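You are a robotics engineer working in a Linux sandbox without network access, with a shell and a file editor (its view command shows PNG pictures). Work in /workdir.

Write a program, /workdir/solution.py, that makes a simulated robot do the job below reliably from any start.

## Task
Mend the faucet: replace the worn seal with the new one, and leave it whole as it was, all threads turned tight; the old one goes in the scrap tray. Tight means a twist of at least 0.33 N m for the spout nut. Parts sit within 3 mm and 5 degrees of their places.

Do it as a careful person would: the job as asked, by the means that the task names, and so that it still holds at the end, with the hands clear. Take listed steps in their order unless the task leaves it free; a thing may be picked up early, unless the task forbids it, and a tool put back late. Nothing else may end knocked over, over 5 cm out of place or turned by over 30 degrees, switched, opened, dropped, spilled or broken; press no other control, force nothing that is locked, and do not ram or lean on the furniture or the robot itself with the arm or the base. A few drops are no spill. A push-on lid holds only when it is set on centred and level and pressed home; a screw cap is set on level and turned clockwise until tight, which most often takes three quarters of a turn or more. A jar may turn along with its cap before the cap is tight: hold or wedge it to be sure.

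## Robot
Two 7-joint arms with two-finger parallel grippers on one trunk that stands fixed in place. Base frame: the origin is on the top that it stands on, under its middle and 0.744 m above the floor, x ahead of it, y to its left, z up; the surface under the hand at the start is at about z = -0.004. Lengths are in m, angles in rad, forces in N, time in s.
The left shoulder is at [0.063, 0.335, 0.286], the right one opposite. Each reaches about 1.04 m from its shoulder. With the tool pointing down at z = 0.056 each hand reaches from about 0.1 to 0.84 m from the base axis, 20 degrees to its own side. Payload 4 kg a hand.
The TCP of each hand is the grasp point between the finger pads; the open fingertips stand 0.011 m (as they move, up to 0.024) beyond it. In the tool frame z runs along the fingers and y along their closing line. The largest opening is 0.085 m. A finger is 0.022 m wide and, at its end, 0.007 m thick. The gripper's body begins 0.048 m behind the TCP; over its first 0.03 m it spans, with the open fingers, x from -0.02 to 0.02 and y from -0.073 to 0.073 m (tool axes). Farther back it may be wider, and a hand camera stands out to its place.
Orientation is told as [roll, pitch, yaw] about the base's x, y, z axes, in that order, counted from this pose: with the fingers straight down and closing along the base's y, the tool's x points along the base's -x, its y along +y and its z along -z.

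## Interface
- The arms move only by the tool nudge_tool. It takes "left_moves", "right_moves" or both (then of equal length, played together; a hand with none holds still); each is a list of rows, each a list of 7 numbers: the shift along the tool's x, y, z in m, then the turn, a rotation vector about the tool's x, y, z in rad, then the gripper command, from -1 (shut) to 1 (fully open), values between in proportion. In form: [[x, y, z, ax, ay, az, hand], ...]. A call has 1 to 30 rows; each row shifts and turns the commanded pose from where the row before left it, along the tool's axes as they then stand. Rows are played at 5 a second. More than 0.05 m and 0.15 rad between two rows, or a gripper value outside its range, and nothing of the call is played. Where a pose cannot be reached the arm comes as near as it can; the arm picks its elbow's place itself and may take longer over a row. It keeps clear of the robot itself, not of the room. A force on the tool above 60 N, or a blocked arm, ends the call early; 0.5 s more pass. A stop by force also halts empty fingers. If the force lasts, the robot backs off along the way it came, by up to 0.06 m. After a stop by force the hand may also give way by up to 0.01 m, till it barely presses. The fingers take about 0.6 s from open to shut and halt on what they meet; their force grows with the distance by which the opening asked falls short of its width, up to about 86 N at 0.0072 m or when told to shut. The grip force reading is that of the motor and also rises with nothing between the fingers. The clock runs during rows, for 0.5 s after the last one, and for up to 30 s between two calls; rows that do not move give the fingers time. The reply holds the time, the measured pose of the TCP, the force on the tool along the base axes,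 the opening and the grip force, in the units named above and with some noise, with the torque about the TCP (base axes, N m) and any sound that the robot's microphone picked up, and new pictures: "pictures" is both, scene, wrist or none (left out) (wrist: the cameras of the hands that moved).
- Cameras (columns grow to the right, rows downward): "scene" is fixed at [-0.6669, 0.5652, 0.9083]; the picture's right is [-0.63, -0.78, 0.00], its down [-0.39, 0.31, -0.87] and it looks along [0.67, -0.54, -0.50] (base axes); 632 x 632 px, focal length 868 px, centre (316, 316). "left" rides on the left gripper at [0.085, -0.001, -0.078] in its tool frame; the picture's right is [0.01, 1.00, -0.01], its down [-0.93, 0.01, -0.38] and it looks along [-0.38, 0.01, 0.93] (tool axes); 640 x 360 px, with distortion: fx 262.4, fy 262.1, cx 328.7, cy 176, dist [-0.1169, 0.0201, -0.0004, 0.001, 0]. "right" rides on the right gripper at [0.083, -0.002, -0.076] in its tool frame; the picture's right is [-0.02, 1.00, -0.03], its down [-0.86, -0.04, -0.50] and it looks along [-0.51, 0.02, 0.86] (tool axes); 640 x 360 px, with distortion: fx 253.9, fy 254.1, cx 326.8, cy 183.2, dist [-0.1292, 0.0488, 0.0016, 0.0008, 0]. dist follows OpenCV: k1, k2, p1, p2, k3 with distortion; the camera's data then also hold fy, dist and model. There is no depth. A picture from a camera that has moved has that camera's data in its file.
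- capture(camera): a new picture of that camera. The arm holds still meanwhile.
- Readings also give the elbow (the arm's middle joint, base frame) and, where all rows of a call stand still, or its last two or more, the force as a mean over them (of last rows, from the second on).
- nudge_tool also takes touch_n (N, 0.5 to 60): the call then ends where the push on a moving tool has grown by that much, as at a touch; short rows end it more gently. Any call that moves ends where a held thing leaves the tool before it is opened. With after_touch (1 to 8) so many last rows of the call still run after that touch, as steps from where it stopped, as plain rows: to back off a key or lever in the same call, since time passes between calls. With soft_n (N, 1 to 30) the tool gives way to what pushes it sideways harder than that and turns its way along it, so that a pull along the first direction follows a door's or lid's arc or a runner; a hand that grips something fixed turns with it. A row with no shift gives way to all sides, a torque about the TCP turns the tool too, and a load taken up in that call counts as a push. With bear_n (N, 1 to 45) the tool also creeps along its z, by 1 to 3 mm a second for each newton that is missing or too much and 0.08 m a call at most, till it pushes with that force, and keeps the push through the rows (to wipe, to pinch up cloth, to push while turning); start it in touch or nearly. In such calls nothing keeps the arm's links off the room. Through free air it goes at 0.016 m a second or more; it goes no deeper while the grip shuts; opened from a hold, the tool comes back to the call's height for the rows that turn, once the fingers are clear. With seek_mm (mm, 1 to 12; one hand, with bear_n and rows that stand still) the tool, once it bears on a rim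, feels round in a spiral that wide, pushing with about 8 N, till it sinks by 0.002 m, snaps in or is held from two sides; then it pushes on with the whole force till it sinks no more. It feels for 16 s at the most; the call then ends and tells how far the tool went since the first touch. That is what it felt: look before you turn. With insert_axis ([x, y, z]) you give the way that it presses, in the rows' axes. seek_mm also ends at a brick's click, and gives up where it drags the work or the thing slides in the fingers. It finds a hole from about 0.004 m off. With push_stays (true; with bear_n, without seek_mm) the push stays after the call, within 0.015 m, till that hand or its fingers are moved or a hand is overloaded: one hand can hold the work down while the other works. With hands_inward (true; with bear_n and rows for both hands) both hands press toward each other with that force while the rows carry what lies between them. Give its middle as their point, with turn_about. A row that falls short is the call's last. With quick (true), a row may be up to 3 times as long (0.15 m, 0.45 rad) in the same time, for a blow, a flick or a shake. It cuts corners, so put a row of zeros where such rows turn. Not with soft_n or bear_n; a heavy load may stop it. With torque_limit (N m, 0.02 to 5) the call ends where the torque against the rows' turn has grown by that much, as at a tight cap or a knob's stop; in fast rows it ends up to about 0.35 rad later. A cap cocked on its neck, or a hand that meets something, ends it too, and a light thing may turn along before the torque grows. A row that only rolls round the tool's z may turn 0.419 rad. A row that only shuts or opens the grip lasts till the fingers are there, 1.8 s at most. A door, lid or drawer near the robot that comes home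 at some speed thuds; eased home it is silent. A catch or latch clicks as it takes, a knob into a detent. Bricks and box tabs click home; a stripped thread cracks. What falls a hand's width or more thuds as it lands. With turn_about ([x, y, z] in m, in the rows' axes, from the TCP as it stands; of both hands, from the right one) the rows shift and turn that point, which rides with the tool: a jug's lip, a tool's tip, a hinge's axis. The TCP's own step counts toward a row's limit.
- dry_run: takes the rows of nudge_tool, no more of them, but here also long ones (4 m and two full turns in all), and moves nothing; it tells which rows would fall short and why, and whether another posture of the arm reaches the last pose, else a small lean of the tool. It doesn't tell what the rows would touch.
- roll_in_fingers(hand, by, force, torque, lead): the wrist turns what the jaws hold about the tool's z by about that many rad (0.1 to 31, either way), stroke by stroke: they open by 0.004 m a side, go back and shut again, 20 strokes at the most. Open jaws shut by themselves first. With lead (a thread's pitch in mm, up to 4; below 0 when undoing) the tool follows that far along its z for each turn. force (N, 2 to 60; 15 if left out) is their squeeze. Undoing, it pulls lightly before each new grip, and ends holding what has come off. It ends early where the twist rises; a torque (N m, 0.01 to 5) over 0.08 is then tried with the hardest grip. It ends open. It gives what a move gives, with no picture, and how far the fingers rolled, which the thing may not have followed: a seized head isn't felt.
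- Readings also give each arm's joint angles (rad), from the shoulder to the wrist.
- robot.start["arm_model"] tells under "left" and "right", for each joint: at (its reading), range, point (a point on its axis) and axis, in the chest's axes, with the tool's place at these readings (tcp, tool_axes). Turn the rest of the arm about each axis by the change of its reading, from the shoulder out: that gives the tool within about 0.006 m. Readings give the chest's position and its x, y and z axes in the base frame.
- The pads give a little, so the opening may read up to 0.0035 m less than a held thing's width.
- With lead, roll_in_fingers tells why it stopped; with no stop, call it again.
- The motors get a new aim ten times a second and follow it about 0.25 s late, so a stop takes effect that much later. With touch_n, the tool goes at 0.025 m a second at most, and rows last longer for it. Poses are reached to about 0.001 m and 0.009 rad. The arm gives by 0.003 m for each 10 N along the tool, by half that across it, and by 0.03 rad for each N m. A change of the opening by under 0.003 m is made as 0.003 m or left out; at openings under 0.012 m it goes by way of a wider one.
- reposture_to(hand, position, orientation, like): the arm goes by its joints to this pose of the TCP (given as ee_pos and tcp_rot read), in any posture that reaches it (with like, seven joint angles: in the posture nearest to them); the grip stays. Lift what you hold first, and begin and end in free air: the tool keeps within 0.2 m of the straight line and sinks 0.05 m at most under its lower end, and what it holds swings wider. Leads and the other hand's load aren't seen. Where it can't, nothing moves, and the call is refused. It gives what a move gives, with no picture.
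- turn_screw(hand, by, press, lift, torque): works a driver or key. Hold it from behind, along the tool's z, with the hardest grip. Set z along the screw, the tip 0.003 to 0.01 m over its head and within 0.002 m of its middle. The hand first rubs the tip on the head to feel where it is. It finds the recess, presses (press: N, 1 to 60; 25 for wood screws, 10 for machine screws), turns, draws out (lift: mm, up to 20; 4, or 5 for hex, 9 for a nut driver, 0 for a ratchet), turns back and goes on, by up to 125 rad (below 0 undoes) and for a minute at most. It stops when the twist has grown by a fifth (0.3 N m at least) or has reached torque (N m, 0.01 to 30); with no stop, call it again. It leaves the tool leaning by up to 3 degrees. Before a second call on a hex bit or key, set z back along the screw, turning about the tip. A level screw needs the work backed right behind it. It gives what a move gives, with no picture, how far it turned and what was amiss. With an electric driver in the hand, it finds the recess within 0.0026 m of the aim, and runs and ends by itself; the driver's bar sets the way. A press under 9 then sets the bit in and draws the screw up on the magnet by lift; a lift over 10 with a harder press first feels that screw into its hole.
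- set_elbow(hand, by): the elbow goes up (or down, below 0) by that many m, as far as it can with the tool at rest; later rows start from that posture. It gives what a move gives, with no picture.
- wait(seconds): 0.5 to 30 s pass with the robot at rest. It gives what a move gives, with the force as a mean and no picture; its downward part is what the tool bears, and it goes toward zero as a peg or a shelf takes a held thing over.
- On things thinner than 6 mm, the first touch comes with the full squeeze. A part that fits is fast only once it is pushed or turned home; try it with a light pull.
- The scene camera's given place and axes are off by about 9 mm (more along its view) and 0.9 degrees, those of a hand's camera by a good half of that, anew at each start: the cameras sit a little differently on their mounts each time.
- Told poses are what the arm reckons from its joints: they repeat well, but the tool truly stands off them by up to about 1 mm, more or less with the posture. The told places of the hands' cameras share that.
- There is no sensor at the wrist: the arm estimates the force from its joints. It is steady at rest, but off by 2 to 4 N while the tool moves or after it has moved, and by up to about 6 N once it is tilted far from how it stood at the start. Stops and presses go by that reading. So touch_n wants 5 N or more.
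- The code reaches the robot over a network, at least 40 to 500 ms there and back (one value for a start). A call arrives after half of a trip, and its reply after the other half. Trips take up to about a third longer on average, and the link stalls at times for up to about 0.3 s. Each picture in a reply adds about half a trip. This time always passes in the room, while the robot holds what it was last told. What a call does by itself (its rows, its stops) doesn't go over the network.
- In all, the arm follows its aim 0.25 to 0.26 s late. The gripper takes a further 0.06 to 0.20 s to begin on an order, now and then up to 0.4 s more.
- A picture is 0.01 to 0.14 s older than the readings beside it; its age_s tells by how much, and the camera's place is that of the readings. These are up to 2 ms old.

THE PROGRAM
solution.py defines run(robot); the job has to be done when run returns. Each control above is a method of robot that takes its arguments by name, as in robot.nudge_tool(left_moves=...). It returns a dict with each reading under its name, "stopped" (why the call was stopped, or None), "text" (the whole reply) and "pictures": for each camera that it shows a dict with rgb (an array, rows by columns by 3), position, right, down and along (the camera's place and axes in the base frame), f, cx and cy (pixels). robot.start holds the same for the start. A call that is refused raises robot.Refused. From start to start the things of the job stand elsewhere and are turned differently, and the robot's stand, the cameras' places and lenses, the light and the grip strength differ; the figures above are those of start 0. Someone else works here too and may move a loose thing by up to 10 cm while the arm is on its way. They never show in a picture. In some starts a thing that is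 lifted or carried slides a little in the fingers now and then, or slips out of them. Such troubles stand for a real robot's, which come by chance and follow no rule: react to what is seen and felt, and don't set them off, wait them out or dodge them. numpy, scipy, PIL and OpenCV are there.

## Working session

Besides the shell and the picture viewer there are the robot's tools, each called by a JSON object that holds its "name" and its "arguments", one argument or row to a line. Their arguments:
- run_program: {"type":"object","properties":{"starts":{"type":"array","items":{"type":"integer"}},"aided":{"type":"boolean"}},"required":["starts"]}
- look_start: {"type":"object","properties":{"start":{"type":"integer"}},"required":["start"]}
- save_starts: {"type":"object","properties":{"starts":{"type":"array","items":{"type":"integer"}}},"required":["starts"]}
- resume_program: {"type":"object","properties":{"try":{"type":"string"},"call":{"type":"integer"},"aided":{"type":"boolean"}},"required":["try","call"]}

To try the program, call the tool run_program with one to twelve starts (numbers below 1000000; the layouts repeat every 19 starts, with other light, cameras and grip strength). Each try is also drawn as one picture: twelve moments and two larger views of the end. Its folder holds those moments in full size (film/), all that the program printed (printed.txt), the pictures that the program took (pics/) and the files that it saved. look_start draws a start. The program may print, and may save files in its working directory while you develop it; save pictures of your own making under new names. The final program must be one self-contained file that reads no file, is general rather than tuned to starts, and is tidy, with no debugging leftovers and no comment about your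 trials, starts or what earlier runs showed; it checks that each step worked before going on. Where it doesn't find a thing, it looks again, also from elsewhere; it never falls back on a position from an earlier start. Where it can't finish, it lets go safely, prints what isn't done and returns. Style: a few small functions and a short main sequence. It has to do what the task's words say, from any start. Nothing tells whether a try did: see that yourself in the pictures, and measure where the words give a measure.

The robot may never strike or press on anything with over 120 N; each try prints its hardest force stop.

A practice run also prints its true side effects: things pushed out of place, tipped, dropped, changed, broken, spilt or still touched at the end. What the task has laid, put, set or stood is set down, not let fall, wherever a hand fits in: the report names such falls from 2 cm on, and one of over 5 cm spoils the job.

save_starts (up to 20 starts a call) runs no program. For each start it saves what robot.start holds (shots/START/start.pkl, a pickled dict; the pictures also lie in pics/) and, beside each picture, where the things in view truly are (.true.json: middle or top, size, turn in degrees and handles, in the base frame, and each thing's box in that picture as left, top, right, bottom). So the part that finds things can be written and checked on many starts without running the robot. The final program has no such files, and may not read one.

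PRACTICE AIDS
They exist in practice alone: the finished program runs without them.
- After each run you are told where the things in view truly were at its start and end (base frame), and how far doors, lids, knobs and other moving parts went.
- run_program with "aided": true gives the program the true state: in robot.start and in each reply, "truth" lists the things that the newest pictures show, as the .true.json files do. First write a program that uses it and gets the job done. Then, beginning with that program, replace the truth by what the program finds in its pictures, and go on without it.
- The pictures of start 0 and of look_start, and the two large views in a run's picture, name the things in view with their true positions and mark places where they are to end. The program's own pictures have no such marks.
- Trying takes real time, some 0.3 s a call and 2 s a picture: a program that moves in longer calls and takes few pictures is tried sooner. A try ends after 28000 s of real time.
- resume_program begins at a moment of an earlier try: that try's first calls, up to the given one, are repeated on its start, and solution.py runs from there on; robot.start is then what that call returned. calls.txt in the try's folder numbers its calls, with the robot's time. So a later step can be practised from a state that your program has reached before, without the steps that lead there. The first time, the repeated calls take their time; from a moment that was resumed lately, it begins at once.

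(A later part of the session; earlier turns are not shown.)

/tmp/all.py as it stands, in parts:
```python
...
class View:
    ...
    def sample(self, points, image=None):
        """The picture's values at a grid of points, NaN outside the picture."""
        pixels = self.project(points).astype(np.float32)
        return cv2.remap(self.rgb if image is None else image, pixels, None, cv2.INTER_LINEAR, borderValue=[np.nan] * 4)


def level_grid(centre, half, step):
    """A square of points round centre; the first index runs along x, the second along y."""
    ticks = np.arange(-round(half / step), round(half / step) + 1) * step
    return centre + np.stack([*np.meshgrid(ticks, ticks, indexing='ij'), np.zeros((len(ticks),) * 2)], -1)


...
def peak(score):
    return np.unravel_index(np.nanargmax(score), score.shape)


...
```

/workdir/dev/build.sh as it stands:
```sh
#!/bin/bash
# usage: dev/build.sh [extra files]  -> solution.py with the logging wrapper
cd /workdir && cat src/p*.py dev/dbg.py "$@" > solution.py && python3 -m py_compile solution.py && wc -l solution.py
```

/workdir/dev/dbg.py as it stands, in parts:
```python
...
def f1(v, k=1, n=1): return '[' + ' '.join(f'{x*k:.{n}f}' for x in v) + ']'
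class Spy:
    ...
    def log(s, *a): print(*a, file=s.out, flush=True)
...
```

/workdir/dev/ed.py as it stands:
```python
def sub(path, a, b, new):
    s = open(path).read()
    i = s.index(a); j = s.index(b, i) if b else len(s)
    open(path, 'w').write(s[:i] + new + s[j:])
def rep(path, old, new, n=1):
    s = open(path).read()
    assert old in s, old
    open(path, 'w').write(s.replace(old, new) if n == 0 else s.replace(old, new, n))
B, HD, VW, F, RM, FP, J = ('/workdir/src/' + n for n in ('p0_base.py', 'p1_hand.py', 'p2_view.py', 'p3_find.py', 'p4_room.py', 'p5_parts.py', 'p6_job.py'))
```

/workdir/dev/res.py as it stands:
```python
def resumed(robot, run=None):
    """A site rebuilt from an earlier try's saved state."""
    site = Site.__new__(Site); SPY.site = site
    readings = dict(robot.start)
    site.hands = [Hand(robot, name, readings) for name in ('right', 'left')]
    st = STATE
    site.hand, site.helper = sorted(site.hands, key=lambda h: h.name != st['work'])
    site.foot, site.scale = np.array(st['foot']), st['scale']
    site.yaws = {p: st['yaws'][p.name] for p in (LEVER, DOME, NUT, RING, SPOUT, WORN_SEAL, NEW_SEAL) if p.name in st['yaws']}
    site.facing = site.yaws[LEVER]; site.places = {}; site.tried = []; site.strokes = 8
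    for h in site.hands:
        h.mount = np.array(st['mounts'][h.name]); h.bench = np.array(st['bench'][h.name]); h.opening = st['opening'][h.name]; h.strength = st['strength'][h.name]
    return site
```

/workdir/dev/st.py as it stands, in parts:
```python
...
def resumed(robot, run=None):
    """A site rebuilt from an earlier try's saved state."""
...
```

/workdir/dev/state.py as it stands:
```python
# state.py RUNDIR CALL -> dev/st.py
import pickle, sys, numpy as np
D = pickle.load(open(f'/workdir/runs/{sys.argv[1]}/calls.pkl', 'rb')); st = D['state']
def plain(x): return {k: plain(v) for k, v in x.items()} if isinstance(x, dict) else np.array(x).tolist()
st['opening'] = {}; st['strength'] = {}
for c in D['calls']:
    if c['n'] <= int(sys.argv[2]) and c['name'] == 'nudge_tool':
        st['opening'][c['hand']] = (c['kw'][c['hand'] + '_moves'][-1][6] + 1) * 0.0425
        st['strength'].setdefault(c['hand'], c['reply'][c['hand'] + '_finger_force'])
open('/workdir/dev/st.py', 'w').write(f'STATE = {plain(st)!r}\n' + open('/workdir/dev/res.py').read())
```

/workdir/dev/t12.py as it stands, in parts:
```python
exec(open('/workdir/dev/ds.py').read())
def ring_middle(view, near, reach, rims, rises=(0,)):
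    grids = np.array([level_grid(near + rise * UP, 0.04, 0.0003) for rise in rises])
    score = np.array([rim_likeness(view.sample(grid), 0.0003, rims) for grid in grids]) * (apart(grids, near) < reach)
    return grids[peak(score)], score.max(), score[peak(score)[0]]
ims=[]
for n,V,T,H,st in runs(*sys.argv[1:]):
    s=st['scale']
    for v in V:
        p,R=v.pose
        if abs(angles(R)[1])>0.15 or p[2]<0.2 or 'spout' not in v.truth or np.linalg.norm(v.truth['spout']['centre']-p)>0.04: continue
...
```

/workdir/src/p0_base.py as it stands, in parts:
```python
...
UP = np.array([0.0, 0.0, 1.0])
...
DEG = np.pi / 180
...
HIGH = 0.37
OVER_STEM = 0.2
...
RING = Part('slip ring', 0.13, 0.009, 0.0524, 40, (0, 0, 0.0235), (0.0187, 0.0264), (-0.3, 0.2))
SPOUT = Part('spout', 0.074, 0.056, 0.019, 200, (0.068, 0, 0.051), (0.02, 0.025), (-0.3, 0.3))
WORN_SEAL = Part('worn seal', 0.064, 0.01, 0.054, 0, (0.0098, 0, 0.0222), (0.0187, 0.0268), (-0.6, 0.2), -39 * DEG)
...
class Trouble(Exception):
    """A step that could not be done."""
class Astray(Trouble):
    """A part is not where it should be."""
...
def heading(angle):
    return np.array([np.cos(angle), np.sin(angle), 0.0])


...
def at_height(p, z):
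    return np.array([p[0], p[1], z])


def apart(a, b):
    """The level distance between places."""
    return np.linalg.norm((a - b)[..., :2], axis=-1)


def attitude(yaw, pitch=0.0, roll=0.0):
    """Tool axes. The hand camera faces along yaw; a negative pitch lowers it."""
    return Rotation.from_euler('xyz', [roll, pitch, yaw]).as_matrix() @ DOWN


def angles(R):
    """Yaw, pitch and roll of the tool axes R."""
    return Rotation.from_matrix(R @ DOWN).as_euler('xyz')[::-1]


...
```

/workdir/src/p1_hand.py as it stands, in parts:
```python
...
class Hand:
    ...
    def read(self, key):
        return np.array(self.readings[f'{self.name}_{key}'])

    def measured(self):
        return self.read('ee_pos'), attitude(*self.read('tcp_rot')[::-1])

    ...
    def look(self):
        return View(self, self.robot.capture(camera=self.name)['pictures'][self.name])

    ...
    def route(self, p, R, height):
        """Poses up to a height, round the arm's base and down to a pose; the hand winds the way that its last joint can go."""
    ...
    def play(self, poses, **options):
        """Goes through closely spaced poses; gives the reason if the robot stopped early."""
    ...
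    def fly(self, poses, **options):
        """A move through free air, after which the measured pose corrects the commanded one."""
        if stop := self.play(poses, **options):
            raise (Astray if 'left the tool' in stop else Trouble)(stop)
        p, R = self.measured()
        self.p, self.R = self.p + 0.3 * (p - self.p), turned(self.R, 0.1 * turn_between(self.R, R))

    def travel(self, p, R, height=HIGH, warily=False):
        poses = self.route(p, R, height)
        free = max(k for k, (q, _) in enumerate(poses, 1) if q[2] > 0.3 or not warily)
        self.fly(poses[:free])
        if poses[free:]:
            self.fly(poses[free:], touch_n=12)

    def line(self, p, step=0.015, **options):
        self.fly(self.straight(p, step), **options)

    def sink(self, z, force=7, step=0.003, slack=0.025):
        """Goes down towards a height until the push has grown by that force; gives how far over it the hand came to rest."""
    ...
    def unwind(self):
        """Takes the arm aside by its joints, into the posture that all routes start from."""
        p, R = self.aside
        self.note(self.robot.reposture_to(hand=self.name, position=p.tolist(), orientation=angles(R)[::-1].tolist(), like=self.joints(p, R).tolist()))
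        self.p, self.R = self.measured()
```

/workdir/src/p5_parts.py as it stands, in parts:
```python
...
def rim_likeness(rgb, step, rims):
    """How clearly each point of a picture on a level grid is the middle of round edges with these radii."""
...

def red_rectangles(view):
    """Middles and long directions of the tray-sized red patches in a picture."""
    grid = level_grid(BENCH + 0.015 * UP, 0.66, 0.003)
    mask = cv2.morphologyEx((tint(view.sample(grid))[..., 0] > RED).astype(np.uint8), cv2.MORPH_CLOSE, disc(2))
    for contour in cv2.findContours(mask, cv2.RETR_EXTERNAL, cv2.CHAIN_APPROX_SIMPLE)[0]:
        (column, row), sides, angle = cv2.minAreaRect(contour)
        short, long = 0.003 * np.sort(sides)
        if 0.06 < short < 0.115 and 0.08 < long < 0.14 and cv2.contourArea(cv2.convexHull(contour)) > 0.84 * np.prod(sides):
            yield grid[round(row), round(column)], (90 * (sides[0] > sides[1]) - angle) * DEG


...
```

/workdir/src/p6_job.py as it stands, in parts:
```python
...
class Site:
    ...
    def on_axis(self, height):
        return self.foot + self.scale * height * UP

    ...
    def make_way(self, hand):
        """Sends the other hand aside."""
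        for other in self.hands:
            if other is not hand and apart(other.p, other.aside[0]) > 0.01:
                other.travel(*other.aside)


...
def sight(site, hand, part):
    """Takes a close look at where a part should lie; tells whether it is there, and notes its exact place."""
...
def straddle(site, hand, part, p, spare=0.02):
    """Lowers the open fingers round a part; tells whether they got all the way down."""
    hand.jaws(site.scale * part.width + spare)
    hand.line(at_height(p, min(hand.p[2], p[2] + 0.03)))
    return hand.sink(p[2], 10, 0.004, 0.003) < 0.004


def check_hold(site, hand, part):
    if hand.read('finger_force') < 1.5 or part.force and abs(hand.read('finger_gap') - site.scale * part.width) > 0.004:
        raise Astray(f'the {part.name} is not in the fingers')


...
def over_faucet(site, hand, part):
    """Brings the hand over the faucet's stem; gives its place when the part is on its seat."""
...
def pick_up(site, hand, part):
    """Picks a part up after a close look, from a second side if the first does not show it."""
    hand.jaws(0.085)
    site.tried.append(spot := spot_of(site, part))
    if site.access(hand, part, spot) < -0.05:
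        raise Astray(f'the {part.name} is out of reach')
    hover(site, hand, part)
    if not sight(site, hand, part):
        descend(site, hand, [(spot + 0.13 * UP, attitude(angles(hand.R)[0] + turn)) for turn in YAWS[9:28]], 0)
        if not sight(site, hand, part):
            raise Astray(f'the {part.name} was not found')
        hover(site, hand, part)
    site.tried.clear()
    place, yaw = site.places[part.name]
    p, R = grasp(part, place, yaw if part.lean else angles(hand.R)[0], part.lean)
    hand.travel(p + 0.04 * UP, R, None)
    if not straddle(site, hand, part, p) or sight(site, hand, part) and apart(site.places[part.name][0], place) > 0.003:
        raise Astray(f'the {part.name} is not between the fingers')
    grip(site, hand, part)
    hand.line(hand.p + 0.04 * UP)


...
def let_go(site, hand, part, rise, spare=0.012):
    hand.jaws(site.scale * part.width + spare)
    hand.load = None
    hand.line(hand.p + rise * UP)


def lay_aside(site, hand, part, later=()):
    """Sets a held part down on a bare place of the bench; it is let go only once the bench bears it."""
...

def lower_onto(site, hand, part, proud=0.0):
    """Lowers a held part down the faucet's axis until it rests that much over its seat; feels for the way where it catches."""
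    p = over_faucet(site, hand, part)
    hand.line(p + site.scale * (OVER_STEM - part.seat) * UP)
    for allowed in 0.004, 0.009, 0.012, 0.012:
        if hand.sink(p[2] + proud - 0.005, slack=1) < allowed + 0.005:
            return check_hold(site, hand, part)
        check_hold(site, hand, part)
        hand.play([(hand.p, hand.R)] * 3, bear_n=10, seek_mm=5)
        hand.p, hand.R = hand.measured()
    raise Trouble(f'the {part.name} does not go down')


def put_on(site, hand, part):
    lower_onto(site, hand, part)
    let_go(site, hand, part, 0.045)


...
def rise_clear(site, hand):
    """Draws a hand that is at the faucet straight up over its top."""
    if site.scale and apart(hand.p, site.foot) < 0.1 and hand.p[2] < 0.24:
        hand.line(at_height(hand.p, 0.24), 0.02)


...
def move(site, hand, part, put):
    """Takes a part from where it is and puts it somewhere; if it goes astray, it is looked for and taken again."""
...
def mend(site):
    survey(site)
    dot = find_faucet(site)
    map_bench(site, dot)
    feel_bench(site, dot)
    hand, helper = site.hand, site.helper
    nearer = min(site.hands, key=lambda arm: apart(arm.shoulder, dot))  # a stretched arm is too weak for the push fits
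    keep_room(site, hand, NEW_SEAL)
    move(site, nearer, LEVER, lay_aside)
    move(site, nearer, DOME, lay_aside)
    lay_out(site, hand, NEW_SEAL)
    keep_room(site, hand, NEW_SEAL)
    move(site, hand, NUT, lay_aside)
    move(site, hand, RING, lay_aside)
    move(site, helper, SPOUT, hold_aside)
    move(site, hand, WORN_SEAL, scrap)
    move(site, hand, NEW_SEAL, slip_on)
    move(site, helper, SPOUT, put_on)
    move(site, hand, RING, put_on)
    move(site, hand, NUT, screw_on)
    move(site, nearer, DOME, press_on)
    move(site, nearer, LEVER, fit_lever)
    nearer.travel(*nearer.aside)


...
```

View /workdir/v/b.png

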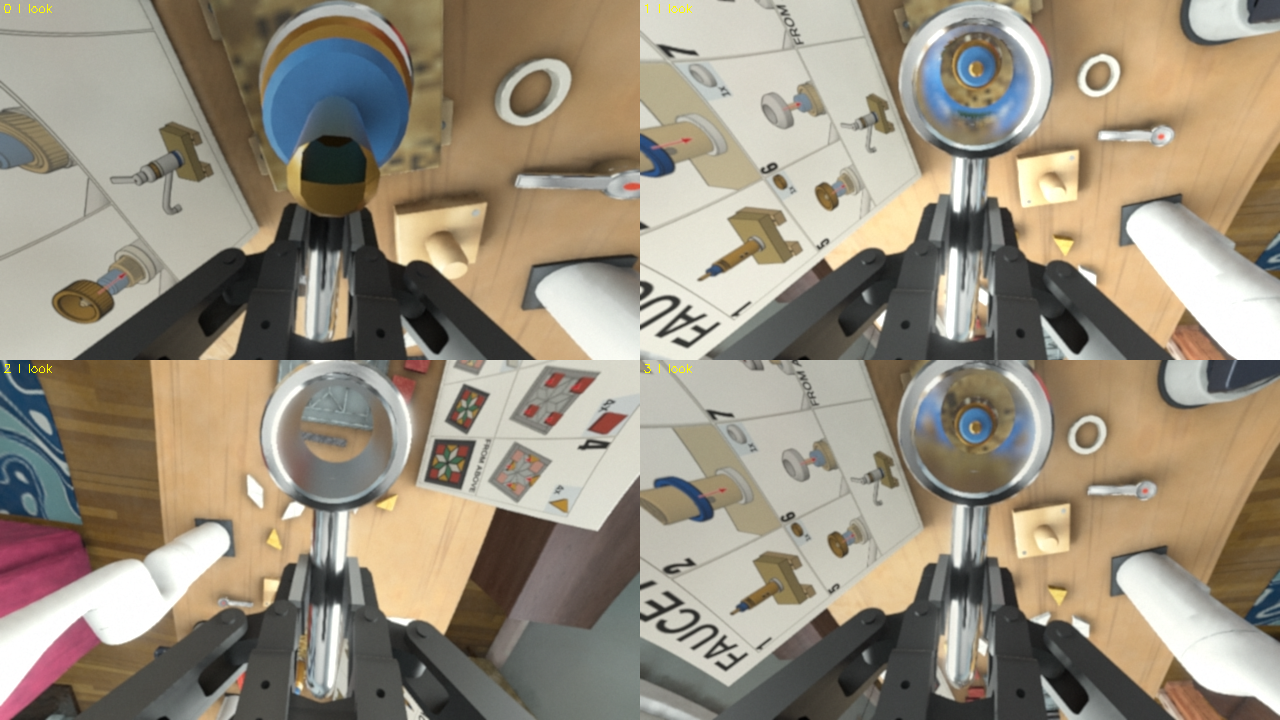

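```bash
cd /workdir && cp -r src old/src_ctx6a && cat > /tmp/e.py <<'EOF'
exec(open('/workdir/dev/ed.py').read())
rep(J, "    if not straddle(site, hand, part, p) or sight(site, hand, part) and apart(site.places[part.name][0], place) > 0.003:\n", "    if not straddle(site, hand, part, p):\n")
rep(B, "(0.068, 0, 0.051), (0.02, 0.025), (-0.3, 0.3))", "(0.068, 0, 0.051), (0.0187, 0.025), None)")
rep(FP, "def red_rectangles(view):", '''def ring_middle(view, near, reach, rims, rises=(0,)):
    """The likeliest middle of level round edges, within reach of a point and at one of some heights over it."""
    grids = np.array([level_grid(near + rise * UP, 0.04, 0.0003) for rise in rises])
    score = np.array([rim_likeness(view.sample(grid), 0.0003, rims) for grid in grids]) * (apart(grids, near) < reach)
    ring_middle.score = score.max()
    return grids[peak(score)]


def red_rectangles(view):''')
sub(J, "def lower_onto(", "def put_on(", '''def hub_top(site, view, bottom):
    """Where a picture shows the top of the spout's hub, whose underside should be at a place."""
    return ring_middle(view, bottom + site.scale * 0.053 * UP, 0.014, site.scale * np.array(SPOUT.rims), np.arange(-0.01, 0.0141, 0.001))


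def aim_spout(site, hand, bottom, goal):
    """Sights down the bore of the spout, which may have slid in the fingers, and brings it upright with its underside at a goal."""
    view, (p, R), yaw = hand.look(), hand.measured(), site.yaws[SPOUT]
    top = hub_top(site, view, bottom)
    bottom = ring_middle(view, top - site.scale * 0.053 * UP, 0.011, [site.scale * SPOUT.rims[0]])
    upright = attitude(yaw, angles(R)[1] - (top - bottom) @ heading(yaw) / SPOUT.height)
    hand.travel(goal - upright @ R.T @ (bottom - p), upright, None)


def fit_spout(site, hand, spout):
    """Lowers the spout by sight. It would turn in the fingers before a catch is felt, so a look tells that it is on the column."""
    over_faucet(site, hand, spout)
    way = [site.on_axis(height) for height in (OVER_STEM + 0.035, OVER_STEM + 0.005, OVER_STEM, OVER_STEM - 0.01, 0.143)]
    for _ in range(4):
        for bottom, goal in zip(way, way[1:-1]):
            aim_spout(site, hand, bottom, goal)
        check_hold(site, hand, spout)
        hold = hand.p - way[-2]
        hand.sink((way[-1] + hold)[2], 6, 0.002, 0.012)
        if hub_top(site, hand.look(), way[-1])[2] < site.on_axis(0.2)[2]:
            break
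        hand.line(way[0] + hold)
    else:
        raise Trouble('the spout does not go onto the column')
    if hand.sink((site.on_axis(spout.seat - 0.002) + hold)[2], 6, slack=0.015) > 0.015:
        raise Trouble('the spout does not go down')
    let_go(site, hand, spout, 0.045)


def lower_onto(site, hand, part, proud=0.0):
    """Lowers a held part down the faucet's axis until it rests that much over its seat; feels for the way where it catches."""
    p = over_faucet(site, hand, part)
    hand.line(p + site.scale * (OVER_STEM - part.seat) * UP)
    for attempt, allowed in enumerate((0.016, 0.021, 0.024)):
        if attempt:
            hand.play([(hand.p, hand.R)] * 3, bear_n=10, seek_mm=5)
            hand.p, hand.R = hand.measured()
        short = hand.sink(p[2] + proud - 0.012, slack=1)
        check_hold(site, hand, part)
        if 0.002 < short < allowed:
            return
    rise_clear(site, hand)
    lay_aside(site, hand, part)
    raise Astray(f'the {part.name} did not come to rest on its seat')


''')
rep(J, "move(site, helper, SPOUT, put_on)", "move(site, helper, SPOUT, fit_spout)")
rep(HD, """        poses = self.route(p, R, height)
""", """        if height and self.read('joint angles')[5] < 0.12:  # the wrist is folded the other way, or about to be
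            self.line(at_height(self.p, height), 0.03)
            self.unwind()
        poses = self.route(p, R, height)
""")
EOF
python3 /tmp/e.py
cat > dev/e17.py <<'EOF'
def experiment(robot):
    site = resumed(robot); h = site.helper
    try:
        site.make_way(h)
    except robot.Refused as e:
        print('refused', e)
        site.hand.fly(site.hand.route(*site.hand.aside, HIGH))
    print(site.hand.read('joint angles'))
    fit_spout(site, h, SPOUT)
EOF
cat >> dev/dbg.py <<'EOF'
_rm = ring_middle
def ring_middle(view, near, *a):
    c = _rm(view, near, *a); site = SPY.site; t = SPY.T.get('spout'); ex = ()
    if t:
        s = site.scale; out = heading(t['yaw'] * DEG); out = out * np.sign(out @ heading(site.yaws[SPOUT])); th = t['tilt'] * DEG
        ax = np.cos(th) * UP + np.sin(th) * out; o = np.cos(th) * out - np.sin(th) * UP
        tb = np.array(t['centre']) - s * 0.0735 * o - s * (0.1135 - 0.074) * ax
        ex = 'true', f1(tb + (s * 0.056 * ax if len(a) > 2 else 0) - site.foot, 1e3), t['tilt']
    SPY.log('   ring', 'top' if len(a) > 2 else 'bot', f1(c - site.foot, 1e3), 'moved', f1(c - near, 1e3), '%.2f' % ring_middle.score, *ex)
    return c
EOF
python3 dev/state.py 031_start116 213; dev/build.sh dev/st.py dev/e17.py
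```

```text
1299 solution.py
```

{"name": "resume_program", "arguments": {
  "try": "031_start116",
  "call": 213,
  "aided": true
}}

```text
start 116: the program ran to its end; ended at 555 s after 16 calls; force stops 0; side effects: none; picture: runs/033_start116/film.png
truly, at the start (base frame, m): new seal middle [0.514, -0.367, 0.0], turned 151.0 degrees; spout middle [0.325, 0.054, 0.107], turned 70.0 degrees; slip ring middle [0.3, -0.014, 0.127], turned -95.0 degrees; spout nut middle [0.3, -0.014, 0.139], turned -95.0 degrees; trim dome middle [0.3, -0.014, 0.156], turned -95.0 degrees; faucet lever middle [0.333, -0.017, 0.187], turned -95.0 degrees; worn seal middle [0.3, -0.014, 0.064], turned -95.0 degrees; leaflet middle [0.52, -0.089, 0.13], turned -93.0 degrees
truly, at the end (base frame, m): new seal middle [0.301, -0.014, 0.064], turned 75.0 degrees; spout middle [0.325, 0.055, 0.105], turned 70.0 degrees; slip ring middle [0.151, 0.05, 0.0], turned -162.0 degrees; spout nut middle [0.329, 0.29, 0.002], turned 175.0 degrees; trim dome middle [0.419, 0.23, 0.004], turned 105.0 degrees; faucet lever middle [0.106, 0.143, 0.006], turned -100.0 degrees; worn seal middle [0.126, -0.194, 0.005], turned 149.0 degrees; leaflet middle [0.52, -0.089, 0.13], turned -93.0 degrees; yellow triangle tile middle [0.22, 0.338, 0.002], turned 108.0 degrees; scrap tray middle [0.129, -0.191, 0.009], turned -86.0 degrees
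[-0.335  0.009 -0.017  1.407  0.162  1.667 -1.234]
t=554.5 lever 0/0d dome 0 nut 0 ring 0 spout 538/-20d seal 258
```

```bash
cd /workdir && cut -c1-230 runs/033_start116/log.txt | sed -n 8,80p
```

```text
        * leaflet [520 -89 130] yaw -93.0 tilt 0
        * scrap tray [129 -191 9] yaw -86.0 tilt 0
1 t=511.1 make_way/travel/line r p=[294.2 -9.7 369.8] a=[-30 -39 0] e=[-0.5 0.5 -0.2] er=[0 0 0] F=[0 -1 1] Tz=0.13 g=43.6/44.1 ff=0.0 q=[0.9 0.4 -0.8 1.5 -2.3 -1.8 -2.2]  
2 t=523.5 make_way/travel/unwind r p=[359.9 -480.2 450.0] a=[90 10 0] e=[65.3 -470.1 80.0] er=[-512 884 1949] F=[-1 -3 2] Tz=0.01 g=43.6/44.1 ff=0.0 q=[-0.3 0.0 -0.0 1.4 0.2 1.7 -1.2]  
3 t=525.8 make_way/travel r p=[359.7 -479.4 450.0] a=[90 10 -0] e=[-0.3 0.6 0.0] er=[3 -3 -1] F=[0 -0 2] Tz=0.07 g=43.6/44.1 ff=0.0 q=[-0.3 0.0 -0.0 1.4 0.2 1.7 -1.2]  
4 t=532.4 fit_spout/over_faucet/travel:spout l p=[322.2 49.9 339.1] a=[70 0 0] e=[-0.3 -0.8 -0.0] er=[-1 3 -0] F=[-2 -0 2] Tz=-0.25 g=18.4/0.0 ff=39.4 q=[0.3 0.2 -0.6 1.5 0.1 1.4 0.9]  
        * spout [323 52 322] yaw 71.0 tilt 4 in l [-2.3 -0.1 17.1]
5 t=533.6 fit_spout/over_faucet/travel:spout l p=[322.0 50.8 277.7] a=[71 0 0] e=[-0.5 0.1 0.5] er=[-1 3 2] F=[-3 -0 -2] Tz=-0.22 g=18.4/0.0 ff=39.5 q=[0.3 0.3 -0.6 1.7 0.2 1.2 0.9]  
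        * spout [323 53 260] yaw 71.0 tilt 4 in l [-2.4 -0.3 17.7]
6 fit_spout/aim_spout/look pic 0
   ring top [0.6 -0.9 283.4] moved [0.6 -0.9 0.0] 0.52 true [0.1 -0.7 286.2] 4
   ring bot [-2.4 -4.2 231.2] moved [-3.0 -3.3 0.0] 0.37 true [-1.1 -4.3 231.3] 4
7 t=535.8 fit_spout/aim_spout/travel l p=[322.7 51.2 253.4] a=[71 -4 -0] e=[-0.4 -0.1 0.0] er=[-5 -2 1] F=[-3 -0 1] Tz=-0.20 g=18.4/0.0 ff=39.5 q=[0.4 0.3 -0.6 1.7 0.3 1.2 0.8]  
        * spout [324 54 236] yaw 71.0 tilt 1 in l [-1.9 -0.2 17.6]
8 fit_spout/aim_spout/look pic 1
   ring top [1.5 0.0 253.8] moved [1.5 0.0 0.0] 0.55 true [0.8 -0.6 258.5] 1
   ring bot [0.0 0.6 201.7] moved [-1.5 0.6 0.0] 0.56 true [0.5 -1.5 203.4] 1
9 t=537.7 fit_spout/aim_spout/travel l p=[322.9 51.0 248.2] a=[71 -4 -0] e=[-0.1 0.5 -0.2] er=[-1 -4 3] F=[-3 -1 2] Tz=-0.26 g=18.4/0.0 ff=40.4 q=[0.4 0.3 -0.6 1.7 0.3 1.2 0.8]  
        * spout [325 54 231] yaw 71.0 tilt 1 in l [-2.4 -0.9 17.4]
10 fit_spout/aim_spout/look pic 2
   ring top [1.8 0.0 248.9] moved [1.8 0.0 0.0] 0.56 true [1.8 -0.6 253.5] 1
   ring bot [0.3 0.3 196.8] moved [-1.5 0.3 0.0] 0.57 true [1.5 -1.5 198.4] 1
11 t=539.7 fit_spout/aim_spout/travel l p=[322.9 50.0 238.3] a=[71 -4 -0] e=[-0.1 -0.3 -0.3] er=[-5 -3 3] F=[-2 0 0] Tz=-0.17 g=18.4/0.0 ff=40.0 q=[0.4 0.3 -0.6 1.8 0.3 1.2 0.8]  
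        * spout [324 53 221] yaw 71.0 tilt 1 in l [-2.0 0.0 17.5]
12 t=545.1 fit_spout/sink l p=[323.3 50.3 191.9] a=[71 -4 -0] e=[0.3 0.1 -0.4] er=[-4 -0 3] F=[-1 -0 -0] Tz=-0.27 g=18.4/0.0 ff=39.8   
        * spout [325 54 175] yaw 71.0 tilt 1 in l [-2.9 -0.3 17.1]
13 fit_spout/look pic 3
   ring top [1.8 -0.6 192.8] moved [1.8 -0.6 0.0] 0.66 true [1.8 -0.6 197.5] 1
14 t=551.6 fit_spout/sink l p=[323.0 50.7 124.2] a=[70 -4 -0] e=[0.0 0.5 1.8] er=[-2 -2 -1] F=[-2 1 0] Tz=-0.29 g=18.4/0.0 ff=39.4  STOP stopped in row 24 (left hand): the force on the tool changed by as much as was asked; the com
        * spout [325 54 107] yaw 71.0 tilt 1 in l [-2.6 -0.7 17.4]
15 t=553.1 fit_spout/let_go/jaws:spout l p=[323.1 50.7 124.2] a=[70 -4 -0] e=[0.1 0.5 0.0] er=[-2 -0 -1] F=[-1 1 2] Tz=-0.28 g=30.4/30.7 ff=0.0   
        * spout [325 55 105] yaw 70.0 tilt 2 in l [-3.4 -0.3 19.5]
16 t=554.5 fit_spout/let_go/line:spout l p=[323.0 50.7 169.3] a=[70 -4 -0] e=[0.0 0.6 0.1] er=[-2 -2 -1] F=[-2 -1 -0] Tz=-0.26 g=30.4/30.7 ff=0.1   
state {'foot': array([ 0.3  , -0.013, -0.005]), 'scale': 0.9838917203547958, 'yaws': {'faucet lever': 6.19591884457987, 'trim dome': 0.0, 'spout nut': 1.655527158778416, 'slip ring': -2.0943951023931957, 'spout': 1.230457122656002
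```

```bash
cd /workdir
dev/build.sh
```

```text
1276 solution.py
```

{"name": "run_program", "arguments": {
  "starts": [115,116,117,119,121,122,123,124,125,127,130,131],
  "aided": true
}}

```text
start 115: the program ran to its end; ended at 1124 s after 461 calls; force stops 0; side effects: none; picture: runs/034_start115/film.png
truly, at the start (base frame, m): new seal middle [0.441, 0.056, 0.001], turned -137.0 degrees; spout middle [0.374, 0.148, 0.102], turned 33.0 degrees; slip ring middle [0.316, 0.11, 0.124], turned -131.0 degrees; spout nut middle [0.315, 0.11, 0.136], turned -57.0 degrees; trim dome middle [0.315, 0.11, 0.151], turned -132.0 degrees; faucet lever middle [0.339, 0.088, 0.181], turned -132.0 degrees; worn seal middle [0.315, 0.11, 0.062], turned -132.0 degrees; scrap tray top [0.241, -0.111, 0.0], turned -146.0 degrees; leaflet middle [0.49, -0.11, 0.135], turned -131.0 degrees; scrap tray middle [0.241, -0.111, 0.009], turned -146.0 degrees
truly, at the end (base frame, m): new seal middle [0.315, 0.11, 0.062], turned -136.0 degrees; spout middle [0.374, 0.147, 0.104], turned 32.0 degrees; slip ring middle [0.314, 0.11, 0.124], turned -147.0 degrees; spout nut middle [0.315, 0.11, 0.135], turned 175.0 degrees; trim dome middle [0.315, 0.11, 0.151], turned -132.0 degrees; faucet lever middle [0.339, 0.089, 0.181], turned -131.0 degrees; worn seal middle [0.244, -0.114, 0.005], turned 144.0 degrees; scrap tray top [0.241, -0.111, 0.0], turned -146.0 degrees
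t=1124.2 lever 1/1d dome 0 nut 1 ring 2 spout 2/-1d seal 0

start 116: the program ran to its end; ended at 914 s after 406 calls; force stops 0; side effects: none; picture: runs/034_start116/film.png
truly, at the start (base frame, m): new seal middle [0.514, -0.367, 0.0], turned 151.0 degrees; spout middle [0.325, 0.054, 0.107], turned 70.0 degrees; slip ring middle [0.3, -0.014, 0.127], turned -95.0 degrees; spout nut middle [0.3, -0.014, 0.139], turned -95.0 degrees; trim dome middle [0.3, -0.014, 0.156], turned -95.0 degrees; faucet lever middle [0.333, -0.017, 0.187], turned -95.0 degrees; worn seal middle [0.3, -0.014, 0.064], turned -95.0 degrees; leaflet middle [0.52, -0.089, 0.13], turned -93.0 degrees
truly, at the end (base frame, m): new seal middle [0.299, -0.013, 0.064], turned 80.0 degrees; spout middle [0.324, 0.054, 0.107], turned 70.0 degrees; slip ring middle [0.299, -0.014, 0.127], turned -108.0 degrees; spout nut middle [0.3, -0.014, 0.139], turned 167.0 degrees; trim dome middle [0.3, -0.014, 0.156], turned -95.0 degrees; faucet lever middle [0.333, -0.016, 0.187], turned -95.0 degrees; worn seal middle [0.127, -0.193, 0.005], turned 148.0 degrees; scrap tray top [0.129, -0.191, 0.0], turned -86.0 degrees
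t=914.0 lever 1/0d dome 0 nut 0 ring 1 spout 1/0d seal 1

start 117: the program ran to its end; ended at 976 s after 436 calls; force stops 0; side effects: none; picture: runs/034_start117/film.png
truly, at the start (base frame, m): new seal middle [0.174, -0.251, -0.002], turned 78.0 degrees; spout middle [0.379, 0.225, 0.103], turned 61.0 degrees; slip ring middle [0.344, 0.163, 0.123], turned -104.0 degrees; spout nut middle [0.344, 0.163, 0.134], turned -104.0 degrees; trim dome middle [0.344, 0.163, 0.151], turned -104.0 degrees; faucet lever middle [0.376, 0.155, 0.182], turned -104.0 degrees; worn seal middle [0.344, 0.163, 0.06], turned -104.0 degrees; scrap tray top [0.32, -0.035, -0.003], turned -11.0 degrees; leaflet middle [0.555, 0.008, 0.13], turned -96.0 degrees
truly, at the end (base frame, m): new seal middle [0.344, 0.163, 0.06], turned -116.0 degrees; spout middle [0.379, 0.224, 0.102], turned 60.0 degrees; slip ring middle [0.344, 0.162, 0.123], turned -109.0 degrees; spout nut middle [0.344, 0.163, 0.134], turned -16.0 degrees; trim dome middle [0.344, 0.163, 0.151], turned -105.0 degrees; faucet lever middle [0.376, 0.156, 0.182], turned -103.0 degrees; worn seal middle [0.319, -0.035, 0.002], turned 128.0 degrees; scrap tray top [0.32, -0.035, -0.003], turned -11.0 degrees; chickpea jar middle [0.502, -0.396, 0.069], turned -146.0 degrees
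t=976.0 lever 1/1d dome 0 nut 0 ring 1 spout 1/-1d seal 0

start 119: the program ran to its end; ended at 530 s after 210 calls; force stops 0; side effects: none; picture: runs/034_start119/film.png
truly, at the start (base frame, m): spout middle [0.325, 0.176, 0.098], turned 85.0 degrees; slip ring middle [0.319, 0.106, 0.12], turned -79.0 degrees; spout nut middle [0.319, 0.106, 0.132], turned 52.0 degrees; trim dome middle [0.319, 0.106, 0.147], turned -80.0 degrees; faucet lever middle [0.35, 0.112, 0.177], turned -80.0 degrees; worn seal middle [0.319, 0.106, 0.058], turned -80.0 degrees; scrap tray top [0.356, -0.032, -0.005], turned 12.0 degrees; leaflet middle [0.573, 0.051, 0.124], turned -79.0 degrees; scrap tray middle [0.356, -0.032, 0.004], turned 12.0 degrees; box of waffle mix middle [0.469, 0.441, 0.087], turned -123.0 degrees
truly, at the end (base frame, m): new seal middle [0.319, 0.106, 0.058], turned 64.0 degrees; spout middle [0.312, 0.334, 0.009], turned 172.0 degrees; slip ring middle [0.491, -0.26, -0.004], turned 90.0 degrees; spout nut middle [0.171, 0.08, -0.002], turned -32.0 degrees; trim dome middle [0.43, -0.168, 0.0], turned -74.0 degrees; faucet lever middle [0.312, -0.181, 0.002], turned -59.0 degrees; worn seal middle [0.356, -0.033, 0.0], turned 23.0 degrees; scrap tray top [0.356, -0.032, -0.005], turned 12.0 degrees; box of waffle mix middle [0.469, 0.441, 0.087], turned -123.0 degrees
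[204] astray spout: stopped in row 17 (left hand): the held thing left the tool;
The faucet is not mended: the spout was lost. Parts that are off it: faucet lever, trim dome, spout nut, slip ring, worn seal, spout.
t=530.1 lever 343/21d dome 330 nut 201 ring 423 spout 182/87d seal 0

start 121: the program ran to its end; ended at 1144 s after 461 calls; force stops 0; side effects: none; picture: runs/034_start121/film.png
truly, at the start (base frame, m): new seal middle [0.093, 0.008, 0.003], turned -12.0 degrees; spout middle [0.387, 0.062, 0.109], turned 60.0 degrees; slip ring middle [0.352, -0.001, 0.132], turned -105.0 degrees; spout nut middle [0.351, -0.001, 0.144], turned 15.0 degrees; trim dome middle [0.351, -0.001, 0.16], turned -105.0 degrees; faucet lever middle [0.383, -0.01, 0.191], turned -105.0 degrees; worn seal middle [0.351, -0.001, 0.067], turned -105.0 degrees; scrap tray top [0.184, -0.038, 0.003], turned 85.0 degrees; leaflet middle [0.552, -0.168, 0.137], turned -114.0 degrees; can of peach halves middle [0.271, -0.226, 0.054], turned -153.0 degrees
truly, at the end (base frame, m): new seal middle [0.351, -0.002, 0.067], turned 38.0 degrees; spout middle [0.386, 0.061, 0.11], turned 60.0 degrees; slip ring middle [0.35, -0.002, 0.131], turned -115.0 degrees; spout nut middle [0.351, -0.001, 0.142], turned 165.0 degrees; trim dome middle [0.351, -0.001, 0.159], turned -105.0 degrees; faucet lever middle [0.383, -0.01, 0.191], turned -105.0 degrees; worn seal middle [0.179, -0.035, 0.007], turned 142.0 degrees; scrap tray top [0.184, -0.038, 0.003], turned 85.0 degrees; white diamond tile middle [0.328, 0.526, 0.004], turned -61.0 degrees
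t=1143.7 lever 0/0d dome 1 nut 2 ring 2 spout 2/0d seal 1

start 122: the program ran to its end; ended at 539 s after 207 calls; force stops 0; side effects: none; picture: runs/034_start122/film.png
truly, at the start (base frame, m): new seal middle [0.284, -0.299, -0.003], turned -140.0 degrees; spout middle [0.343, 0.127, 0.103], turned 89.0 degrees; slip ring middle [0.341, 0.055, 0.125], turned -76.0 degrees; spout nut middle [0.341, 0.054, 0.136], turned 128.0 degrees; trim dome middle [0.341, 0.054, 0.153], turned -76.0 degrees; faucet lever middle [0.373, 0.062, 0.184], turned -76.0 degrees; worn seal middle [0.341, 0.054, 0.061], turned -76.0 degrees; scrap tray top [0.474, -0.117, -0.004], turned -82.0 degrees; leaflet middle [0.635, -0.023, 0.12], turned -78.0 degrees; scrap tray middle [0.474, -0.117, 0.005], turned -82.0 degrees
truly, at the end (base frame, m): new seal middle [0.284, -0.299, -0.003], turned -140.0 degrees; spout middle [0.46, 0.293, 0.022], turned 90.0 degrees; slip ring middle [0.511, -0.27, -0.003], turned 45.0 degrees; spout nut middle [0.169, 0.05, -0.001], turned 46.0 degrees; trim dome middle [0.342, -0.12, 0.001], turned 64.0 degrees; faucet lever middle [0.208, -0.076, 0.003], turned -98.0 degrees; worn seal middle [0.473, -0.118, 0.001], turned 153.0 degrees; scrap tray top [0.474, -0.117, -0.004], turned -82.0 degrees
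The faucet is not mended: right hand out of reach, approached as far as the arm can. Parts that are off it: new seal, faucet lever, trim dome, spout nut, slip ring, worn seal, spout.
t=539.4 lever 281/-22d dome 231 nut 220 ring 388 spout 219/1d seal 363

start 123: the program ran to its end; ended at 249 s after 94 calls; force stops 0; side effects: none; picture: runs/034_start123/film.png
truly, at the start (base frame, m): new seal middle [0.073, -0.154, 0.003], turned 67.0 degrees; spout middle [0.295, 0.218, 0.106], turned 74.0 degrees; slip ring middle [0.275, 0.15, 0.127], turned -91.0 degrees; spout nut middle [0.275, 0.15, 0.139], turned 76.0 degrees; trim dome middle [0.275, 0.15, 0.155], turned -91.0 degrees; faucet lever middle [0.307, 0.149, 0.185], turned -91.0 degrees; worn seal middle [0.275, 0.15, 0.065], turned -91.0 degrees; scrap tray top [0.297, 0.021, 0.002], turned -2.0 degrees; book winter cooking middle [0.414, 0.434, 0.098], turned -4.0 degrees; leaflet middle [0.533, 0.074, 0.134], turned -90.0 degrees; white diamond tile middle [0.397, 0.587, 0.005], turned -61.0 degrees
truly, at the end (base frame, m): new seal middle [0.073, -0.154, 0.003], turned 67.0 degrees; spout middle [0.294, 0.218, 0.106], turned 73.0 degrees; slip ring middle [0.274, 0.15, 0.127], turned -92.0 degrees; spout nut middle [0.275, 0.15, 0.139], turned 75.0 degrees; trim dome middle [0.275, 0.15, 0.155], turned -91.0 degrees; faucet lever middle [0.37, 0.025, 0.018], turned 126.0 degrees; worn seal middle [0.275, 0.15, 0.065], turned -91.0 degrees; scrap tray top [0.296, 0.02, 0.002], turned -2.0 degrees; scrap tray middle [0.296, 0.02, 0.011], turned -2.0 degrees; leaflet middle [0.541, 0.074, 0.134], turned -91.0 degrees; jar of oregano middle [0.42, -0.237, 0.046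], turned -41.0 degrees; book winter cooking middle [0.414, 0.434, 0.098], turned -4.0 degrees
[68] astray faucet lever: the faucet lever is not in the fingers
[76] astray faucet lever: the faucet lever is not in the fingers
^^^^^^^^^
  File "solution.py", line 1121, in move
    take(site, hand, part)
    ~~~~^^^^^^^^^^^^^^^^^^
  File "solution.py", line 842, in take
    pick_up(site, hand, part)
    ~~~~~~~^^^^^^^^^^^^^^^^^^
  File "solution.py", line 802, in pick_up
    if not sight(site, hand, part):
           ~~~~~^^^^^^^^^^^^^^^^^^
  File "solution.py", line 696, in sight
    score = likeness(site, view, part, grid, 0.0005) * (apart(grid, spot) < 0.02)
            ~~~~~~~~^^^^^^^^^^^^^^^^^^^^^^^^^^^^^^^^
  File "solution.py", line 678, in likeness
    return ring_likeness(view.sample(grid + site.scale * part.height * UP), step, site.scale * np.array(part.rims), part.blues)
  File "solution.py", line 474, in ring_likeness
    return rim_likeness(rgb, step, rims) * (blues[0] < blue) * (blue < blues[1])
                                            ~~~~~^^^
TypeError: 'NoneType' object is not subscriptable

t=248.1 lever 217/37d dome 0 nut 0 ring 1 spout 1/-1d seal 370

start 124: the program ran to its end; ended at 1009 s after 440 calls; force stops 0; side effects: none; picture: runs/034_start124/film.png
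truly, at the start (base frame, m): new seal middle [0.227, -0.056, 0.003], turned 86.0 degrees; spout middle [0.594, -0.11, 0.106], turned -25.0 degrees; slip ring middle [0.53, -0.081, 0.126], turned 170.0 degrees; spout nut middle [0.53, -0.081, 0.137], turned 170.0 degrees; trim dome middle [0.53, -0.081, 0.154], turned 170.0 degrees; faucet lever middle [0.525, -0.112, 0.184], turned 170.0 degrees; worn seal middle [0.53, -0.081, 0.065], turned 170.0 degrees; scrap tray top [0.376, 0.137, 0.002], turned -23.0 degrees; scrap tray middle [0.376, 0.137, 0.01], turned -23.0 degrees; leaflet middle [0.47, -0.308, 0.131], turned 169.0 degrees
truly, at the end (base frame, m): new seal middle [0.531, -0.08, 0.065], turned 152.0 degrees; spout middle [0.595, -0.107, 0.106], turned -23.0 degrees; slip ring middle [0.53, -0.08, 0.126], turned 170.0 degrees; spout nut middle [0.53, -0.081, 0.137], turned 36.0 degrees; trim dome middle [0.53, -0.081, 0.154], turned 170.0 degrees; faucet lever middle [0.525, -0.112, 0.184], turned 169.0 degrees; worn seal middle [0.374, 0.142, 0.007], turned 18.0 degrees; scrap tray top [0.376, 0.137, 0.002], turned -23.0 degrees; leaflet middle [0.47, -0.308, 0.131], turned 169.0 degrees
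t=1009.5 lever 0/-1d dome 0 nut 0 ring 1 spout 3/2d seal 1

start 125: the program ran to its end; ended at 1042 s after 467 calls; force stops 0; side effects: none; picture: runs/034_start125/film.png
truly, at the start (base frame, m): new seal middle [0.063, -0.19, -0.004], turned -7.0 degrees; spout middle [0.381, 0.225, 0.1], turned 72.0 degrees; slip ring middle [0.359, 0.158, 0.12], turned -93.0 degrees; spout nut middle [0.359, 0.158, 0.131], turned -93.0 degrees; trim dome middle [0.359, 0.158, 0.148], turned -93.0 degrees; faucet lever middle [0.391, 0.157, 0.178], turned -93.0 degrees; worn seal middle [0.359, 0.158, 0.058], turned -93.0 degrees; scrap tray top [0.429, -0.049, -0.004], turned -93.0 degrees; leaflet middle [0.584, -0.017, 0.118], turned -93.0 degrees
truly, at the end (base frame, m): new seal middle [0.359, 0.158, 0.058], turned 139.0 degrees; spout middle [0.38, 0.225, 0.1], turned 72.0 degrees; slip ring middle [0.359, 0.158, 0.12], turned 8.0 degrees; spout nut middle [0.359, 0.158, 0.131], turned 70.0 degrees; trim dome middle [0.359, 0.158, 0.148], turned -4.0 degrees; faucet lever middle [0.391, 0.157, 0.178], turned -92.0 degrees; worn seal middle [0.431, -0.05, 0.001], turned -125.0 degrees; scrap tray top [0.429, -0.049, -0.004], turned -93.0 degrees; jar of oregano middle [0.415, -0.337, 0.04], turned -11.0 degrees
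[252] astray slip ring: the slip ring is not in the fingers
t=1042.4 lever 0/1d dome 0 nut 0 ring 0 spout 1/0d seal 0

start 127: the program ran to its end; ended at 1056 s after 430 calls; force stops 0; side effects: none; picture: runs/034_start127/film.png
truly, at the start (base frame, m): new seal middle [0.139, -0.003, 0.001], turned -52.0 degrees; spout middle [0.343, 0.178, 0.105], turned 61.0 degrees; slip ring middle [0.308, 0.116, 0.126], turned -104.0 degrees; spout nut middle [0.308, 0.117, 0.137], turned -104.0 degrees; trim dome middle [0.308, 0.117, 0.154], turned -104.0 degrees; faucet lever middle [0.339, 0.108, 0.184], turned -104.0 degrees; worn seal middle [0.308, 0.117, 0.063], turned -104.0 degrees; scrap tray top [0.325, -0.131, 0.001], turned -108.0 degrees; leaflet middle [0.48, -0.188, 0.132], turned -105.0 degrees; scrap tray middle [0.325, -0.131, 0.01], turned -108.0 degrees; box of waffle mix middle [0.588, 0.265, 0.092], turned -124.0 degrees
truly, at the end (base frame, m): new seal middle [0.309, 0.116, 0.063], turned 148.0 degrees; spout middle [0.342, 0.178, 0.105], turned 61.0 degrees; slip ring middle [0.308, 0.116, 0.126], turned -104.0 degrees; spout nut middle [0.308, 0.117, 0.137], turned -23.0 degrees; trim dome middle [0.308, 0.117, 0.154], turned -104.0 degrees; faucet lever middle [0.34, 0.109, 0.184], turned -103.0 degrees; worn seal middle [0.329, -0.134, 0.006], turned -130.0 degrees; scrap tray top [0.327, -0.131, 0.001], turned -108.0 degrees; yellow triangle tile middle [0.35, 0.477, 0.003], turned 93.0 degrees
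t=1055.8 lever 1/1d dome 0 nut 0 ring 0 spout 1/0d seal 1

start 130: the program ran to its end; ended at 994 s after 438 calls; force stops 0; side effects: none; picture: runs/034_start130/film.png
truly, at the start (base frame, m): new seal middle [0.683, 0.169, 0.005], turned 17.0 degrees; spout middle [0.588, -0.082, 0.112], turned -19.0 degrees; slip ring middle [0.519, -0.059, 0.133], turned 176.0 degrees; spout nut middle [0.519, -0.059, 0.144], turned 176.0 degrees; trim dome middle [0.519, -0.059, 0.161], turned 176.0 degrees; faucet lever middle [0.517, -0.092, 0.193], turned 176.0 degrees; worn seal middle [0.519, -0.059, 0.068], turned 176.0 degrees; scrap tray top [0.301, -0.136, 0.004], turned 173.0 degrees; laundry detergent middle [0.368, 0.079, 0.143], turned -55.0 degrees; leaflet middle [0.403, -0.334, 0.125], turned 173.0 degrees
truly, at the end (base frame, m): new seal middle [0.519, -0.058, 0.068], turned 124.0 degrees; spout middle [0.589, -0.079, 0.112], turned -17.0 degrees; slip ring middle [0.519, -0.058, 0.133], turned 177.0 degrees; spout nut middle [0.519, -0.059, 0.144], turned 61.0 degrees; trim dome middle [0.519, -0.059, 0.161], turned 176.0 degrees; faucet lever middle [0.516, -0.092, 0.193], turned 173.0 degrees; worn seal middle [0.302, -0.141, 0.009], turned 30.0 degrees; scrap tray top [0.301, -0.136, 0.004], turned 173.0 degrees; leaflet middle [0.403, -0.334, 0.125], turned 173.0 degrees
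t=993.6 lever 1/-3d dome 0 nut 0 ring 1 spout 3/2d seal 1

start 131: the program ran to its end; ended at 528 s after 197 calls; force stops 0; side effects: none; picture: runs/034_start131/film.png
truly, at the start (base frame, m): spout middle [0.35, 0.198, 0.098], turned 73.0 degrees; slip ring middle [0.329, 0.133, 0.119], turned -92.0 degrees; spout nut middle [0.329, 0.132, 0.13], turned 85.0 degrees; trim dome middle [0.329, 0.132, 0.146], turned -92.0 degrees; faucet lever middle [0.361, 0.131, 0.175], turned -92.0 degrees; worn seal middle [0.329, 0.132, 0.058], turned -92.0 degrees; scrap tray top [0.397, -0.105, -0.003], turned -83.0 degrees; leaflet middle [0.589, -0.105, 0.134], turned -90.0 degrees; scrap tray middle [0.397, -0.105, 0.006], turned -83.0 degrees; box of waffle mix middle [0.308, -0.384, 0.088], turned 115.0 degrees
truly, at the end (base frame, m): new seal middle [0.142, 0.001, -0.003], turned 43.0 degrees; spout middle [0.35, 0.198, 0.098], turned 72.0 degrees; slip ring middle [0.329, 0.133, 0.119], turned -93.0 degrees; spout nut middle [0.329, 0.132, 0.13], turned 85.0 degrees; trim dome middle [0.329, 0.132, 0.146], turned -92.0 degrees; faucet lever middle [0.441, 0.157, 0.003], turned -179.0 degrees; worn seal middle [0.329, 0.132, 0.058], turned -92.0 degrees; scrap tray top [0.397, -0.105, -0.003], turned -83.0 degrees; box of waffle mix middle [0.308, -0.384, 0.088], turned 115.0 degrees
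[67] astray faucet lever: the faucet lever is not in the fingers
[75] astray faucet lever: the faucet lever is not in the fingers
[98] astray faucet lever: the faucet lever is not between the fingers
[119] astray faucet lever: the faucet lever is not between the fingers
[140] astray faucet lever: the faucet lever is not between the fingers
[161] astray faucet lever: the faucet lever is not between the fingers
[182] astray faucet lever: the faucet lever is not between the fingers
The faucet is not mended: the faucet lever has gone astray. Parts that are off it: new seal, faucet lever.
t=527.6 lever 191/-87d dome 0 nut 0 ring 0 spout 0/-1d seal 236
```

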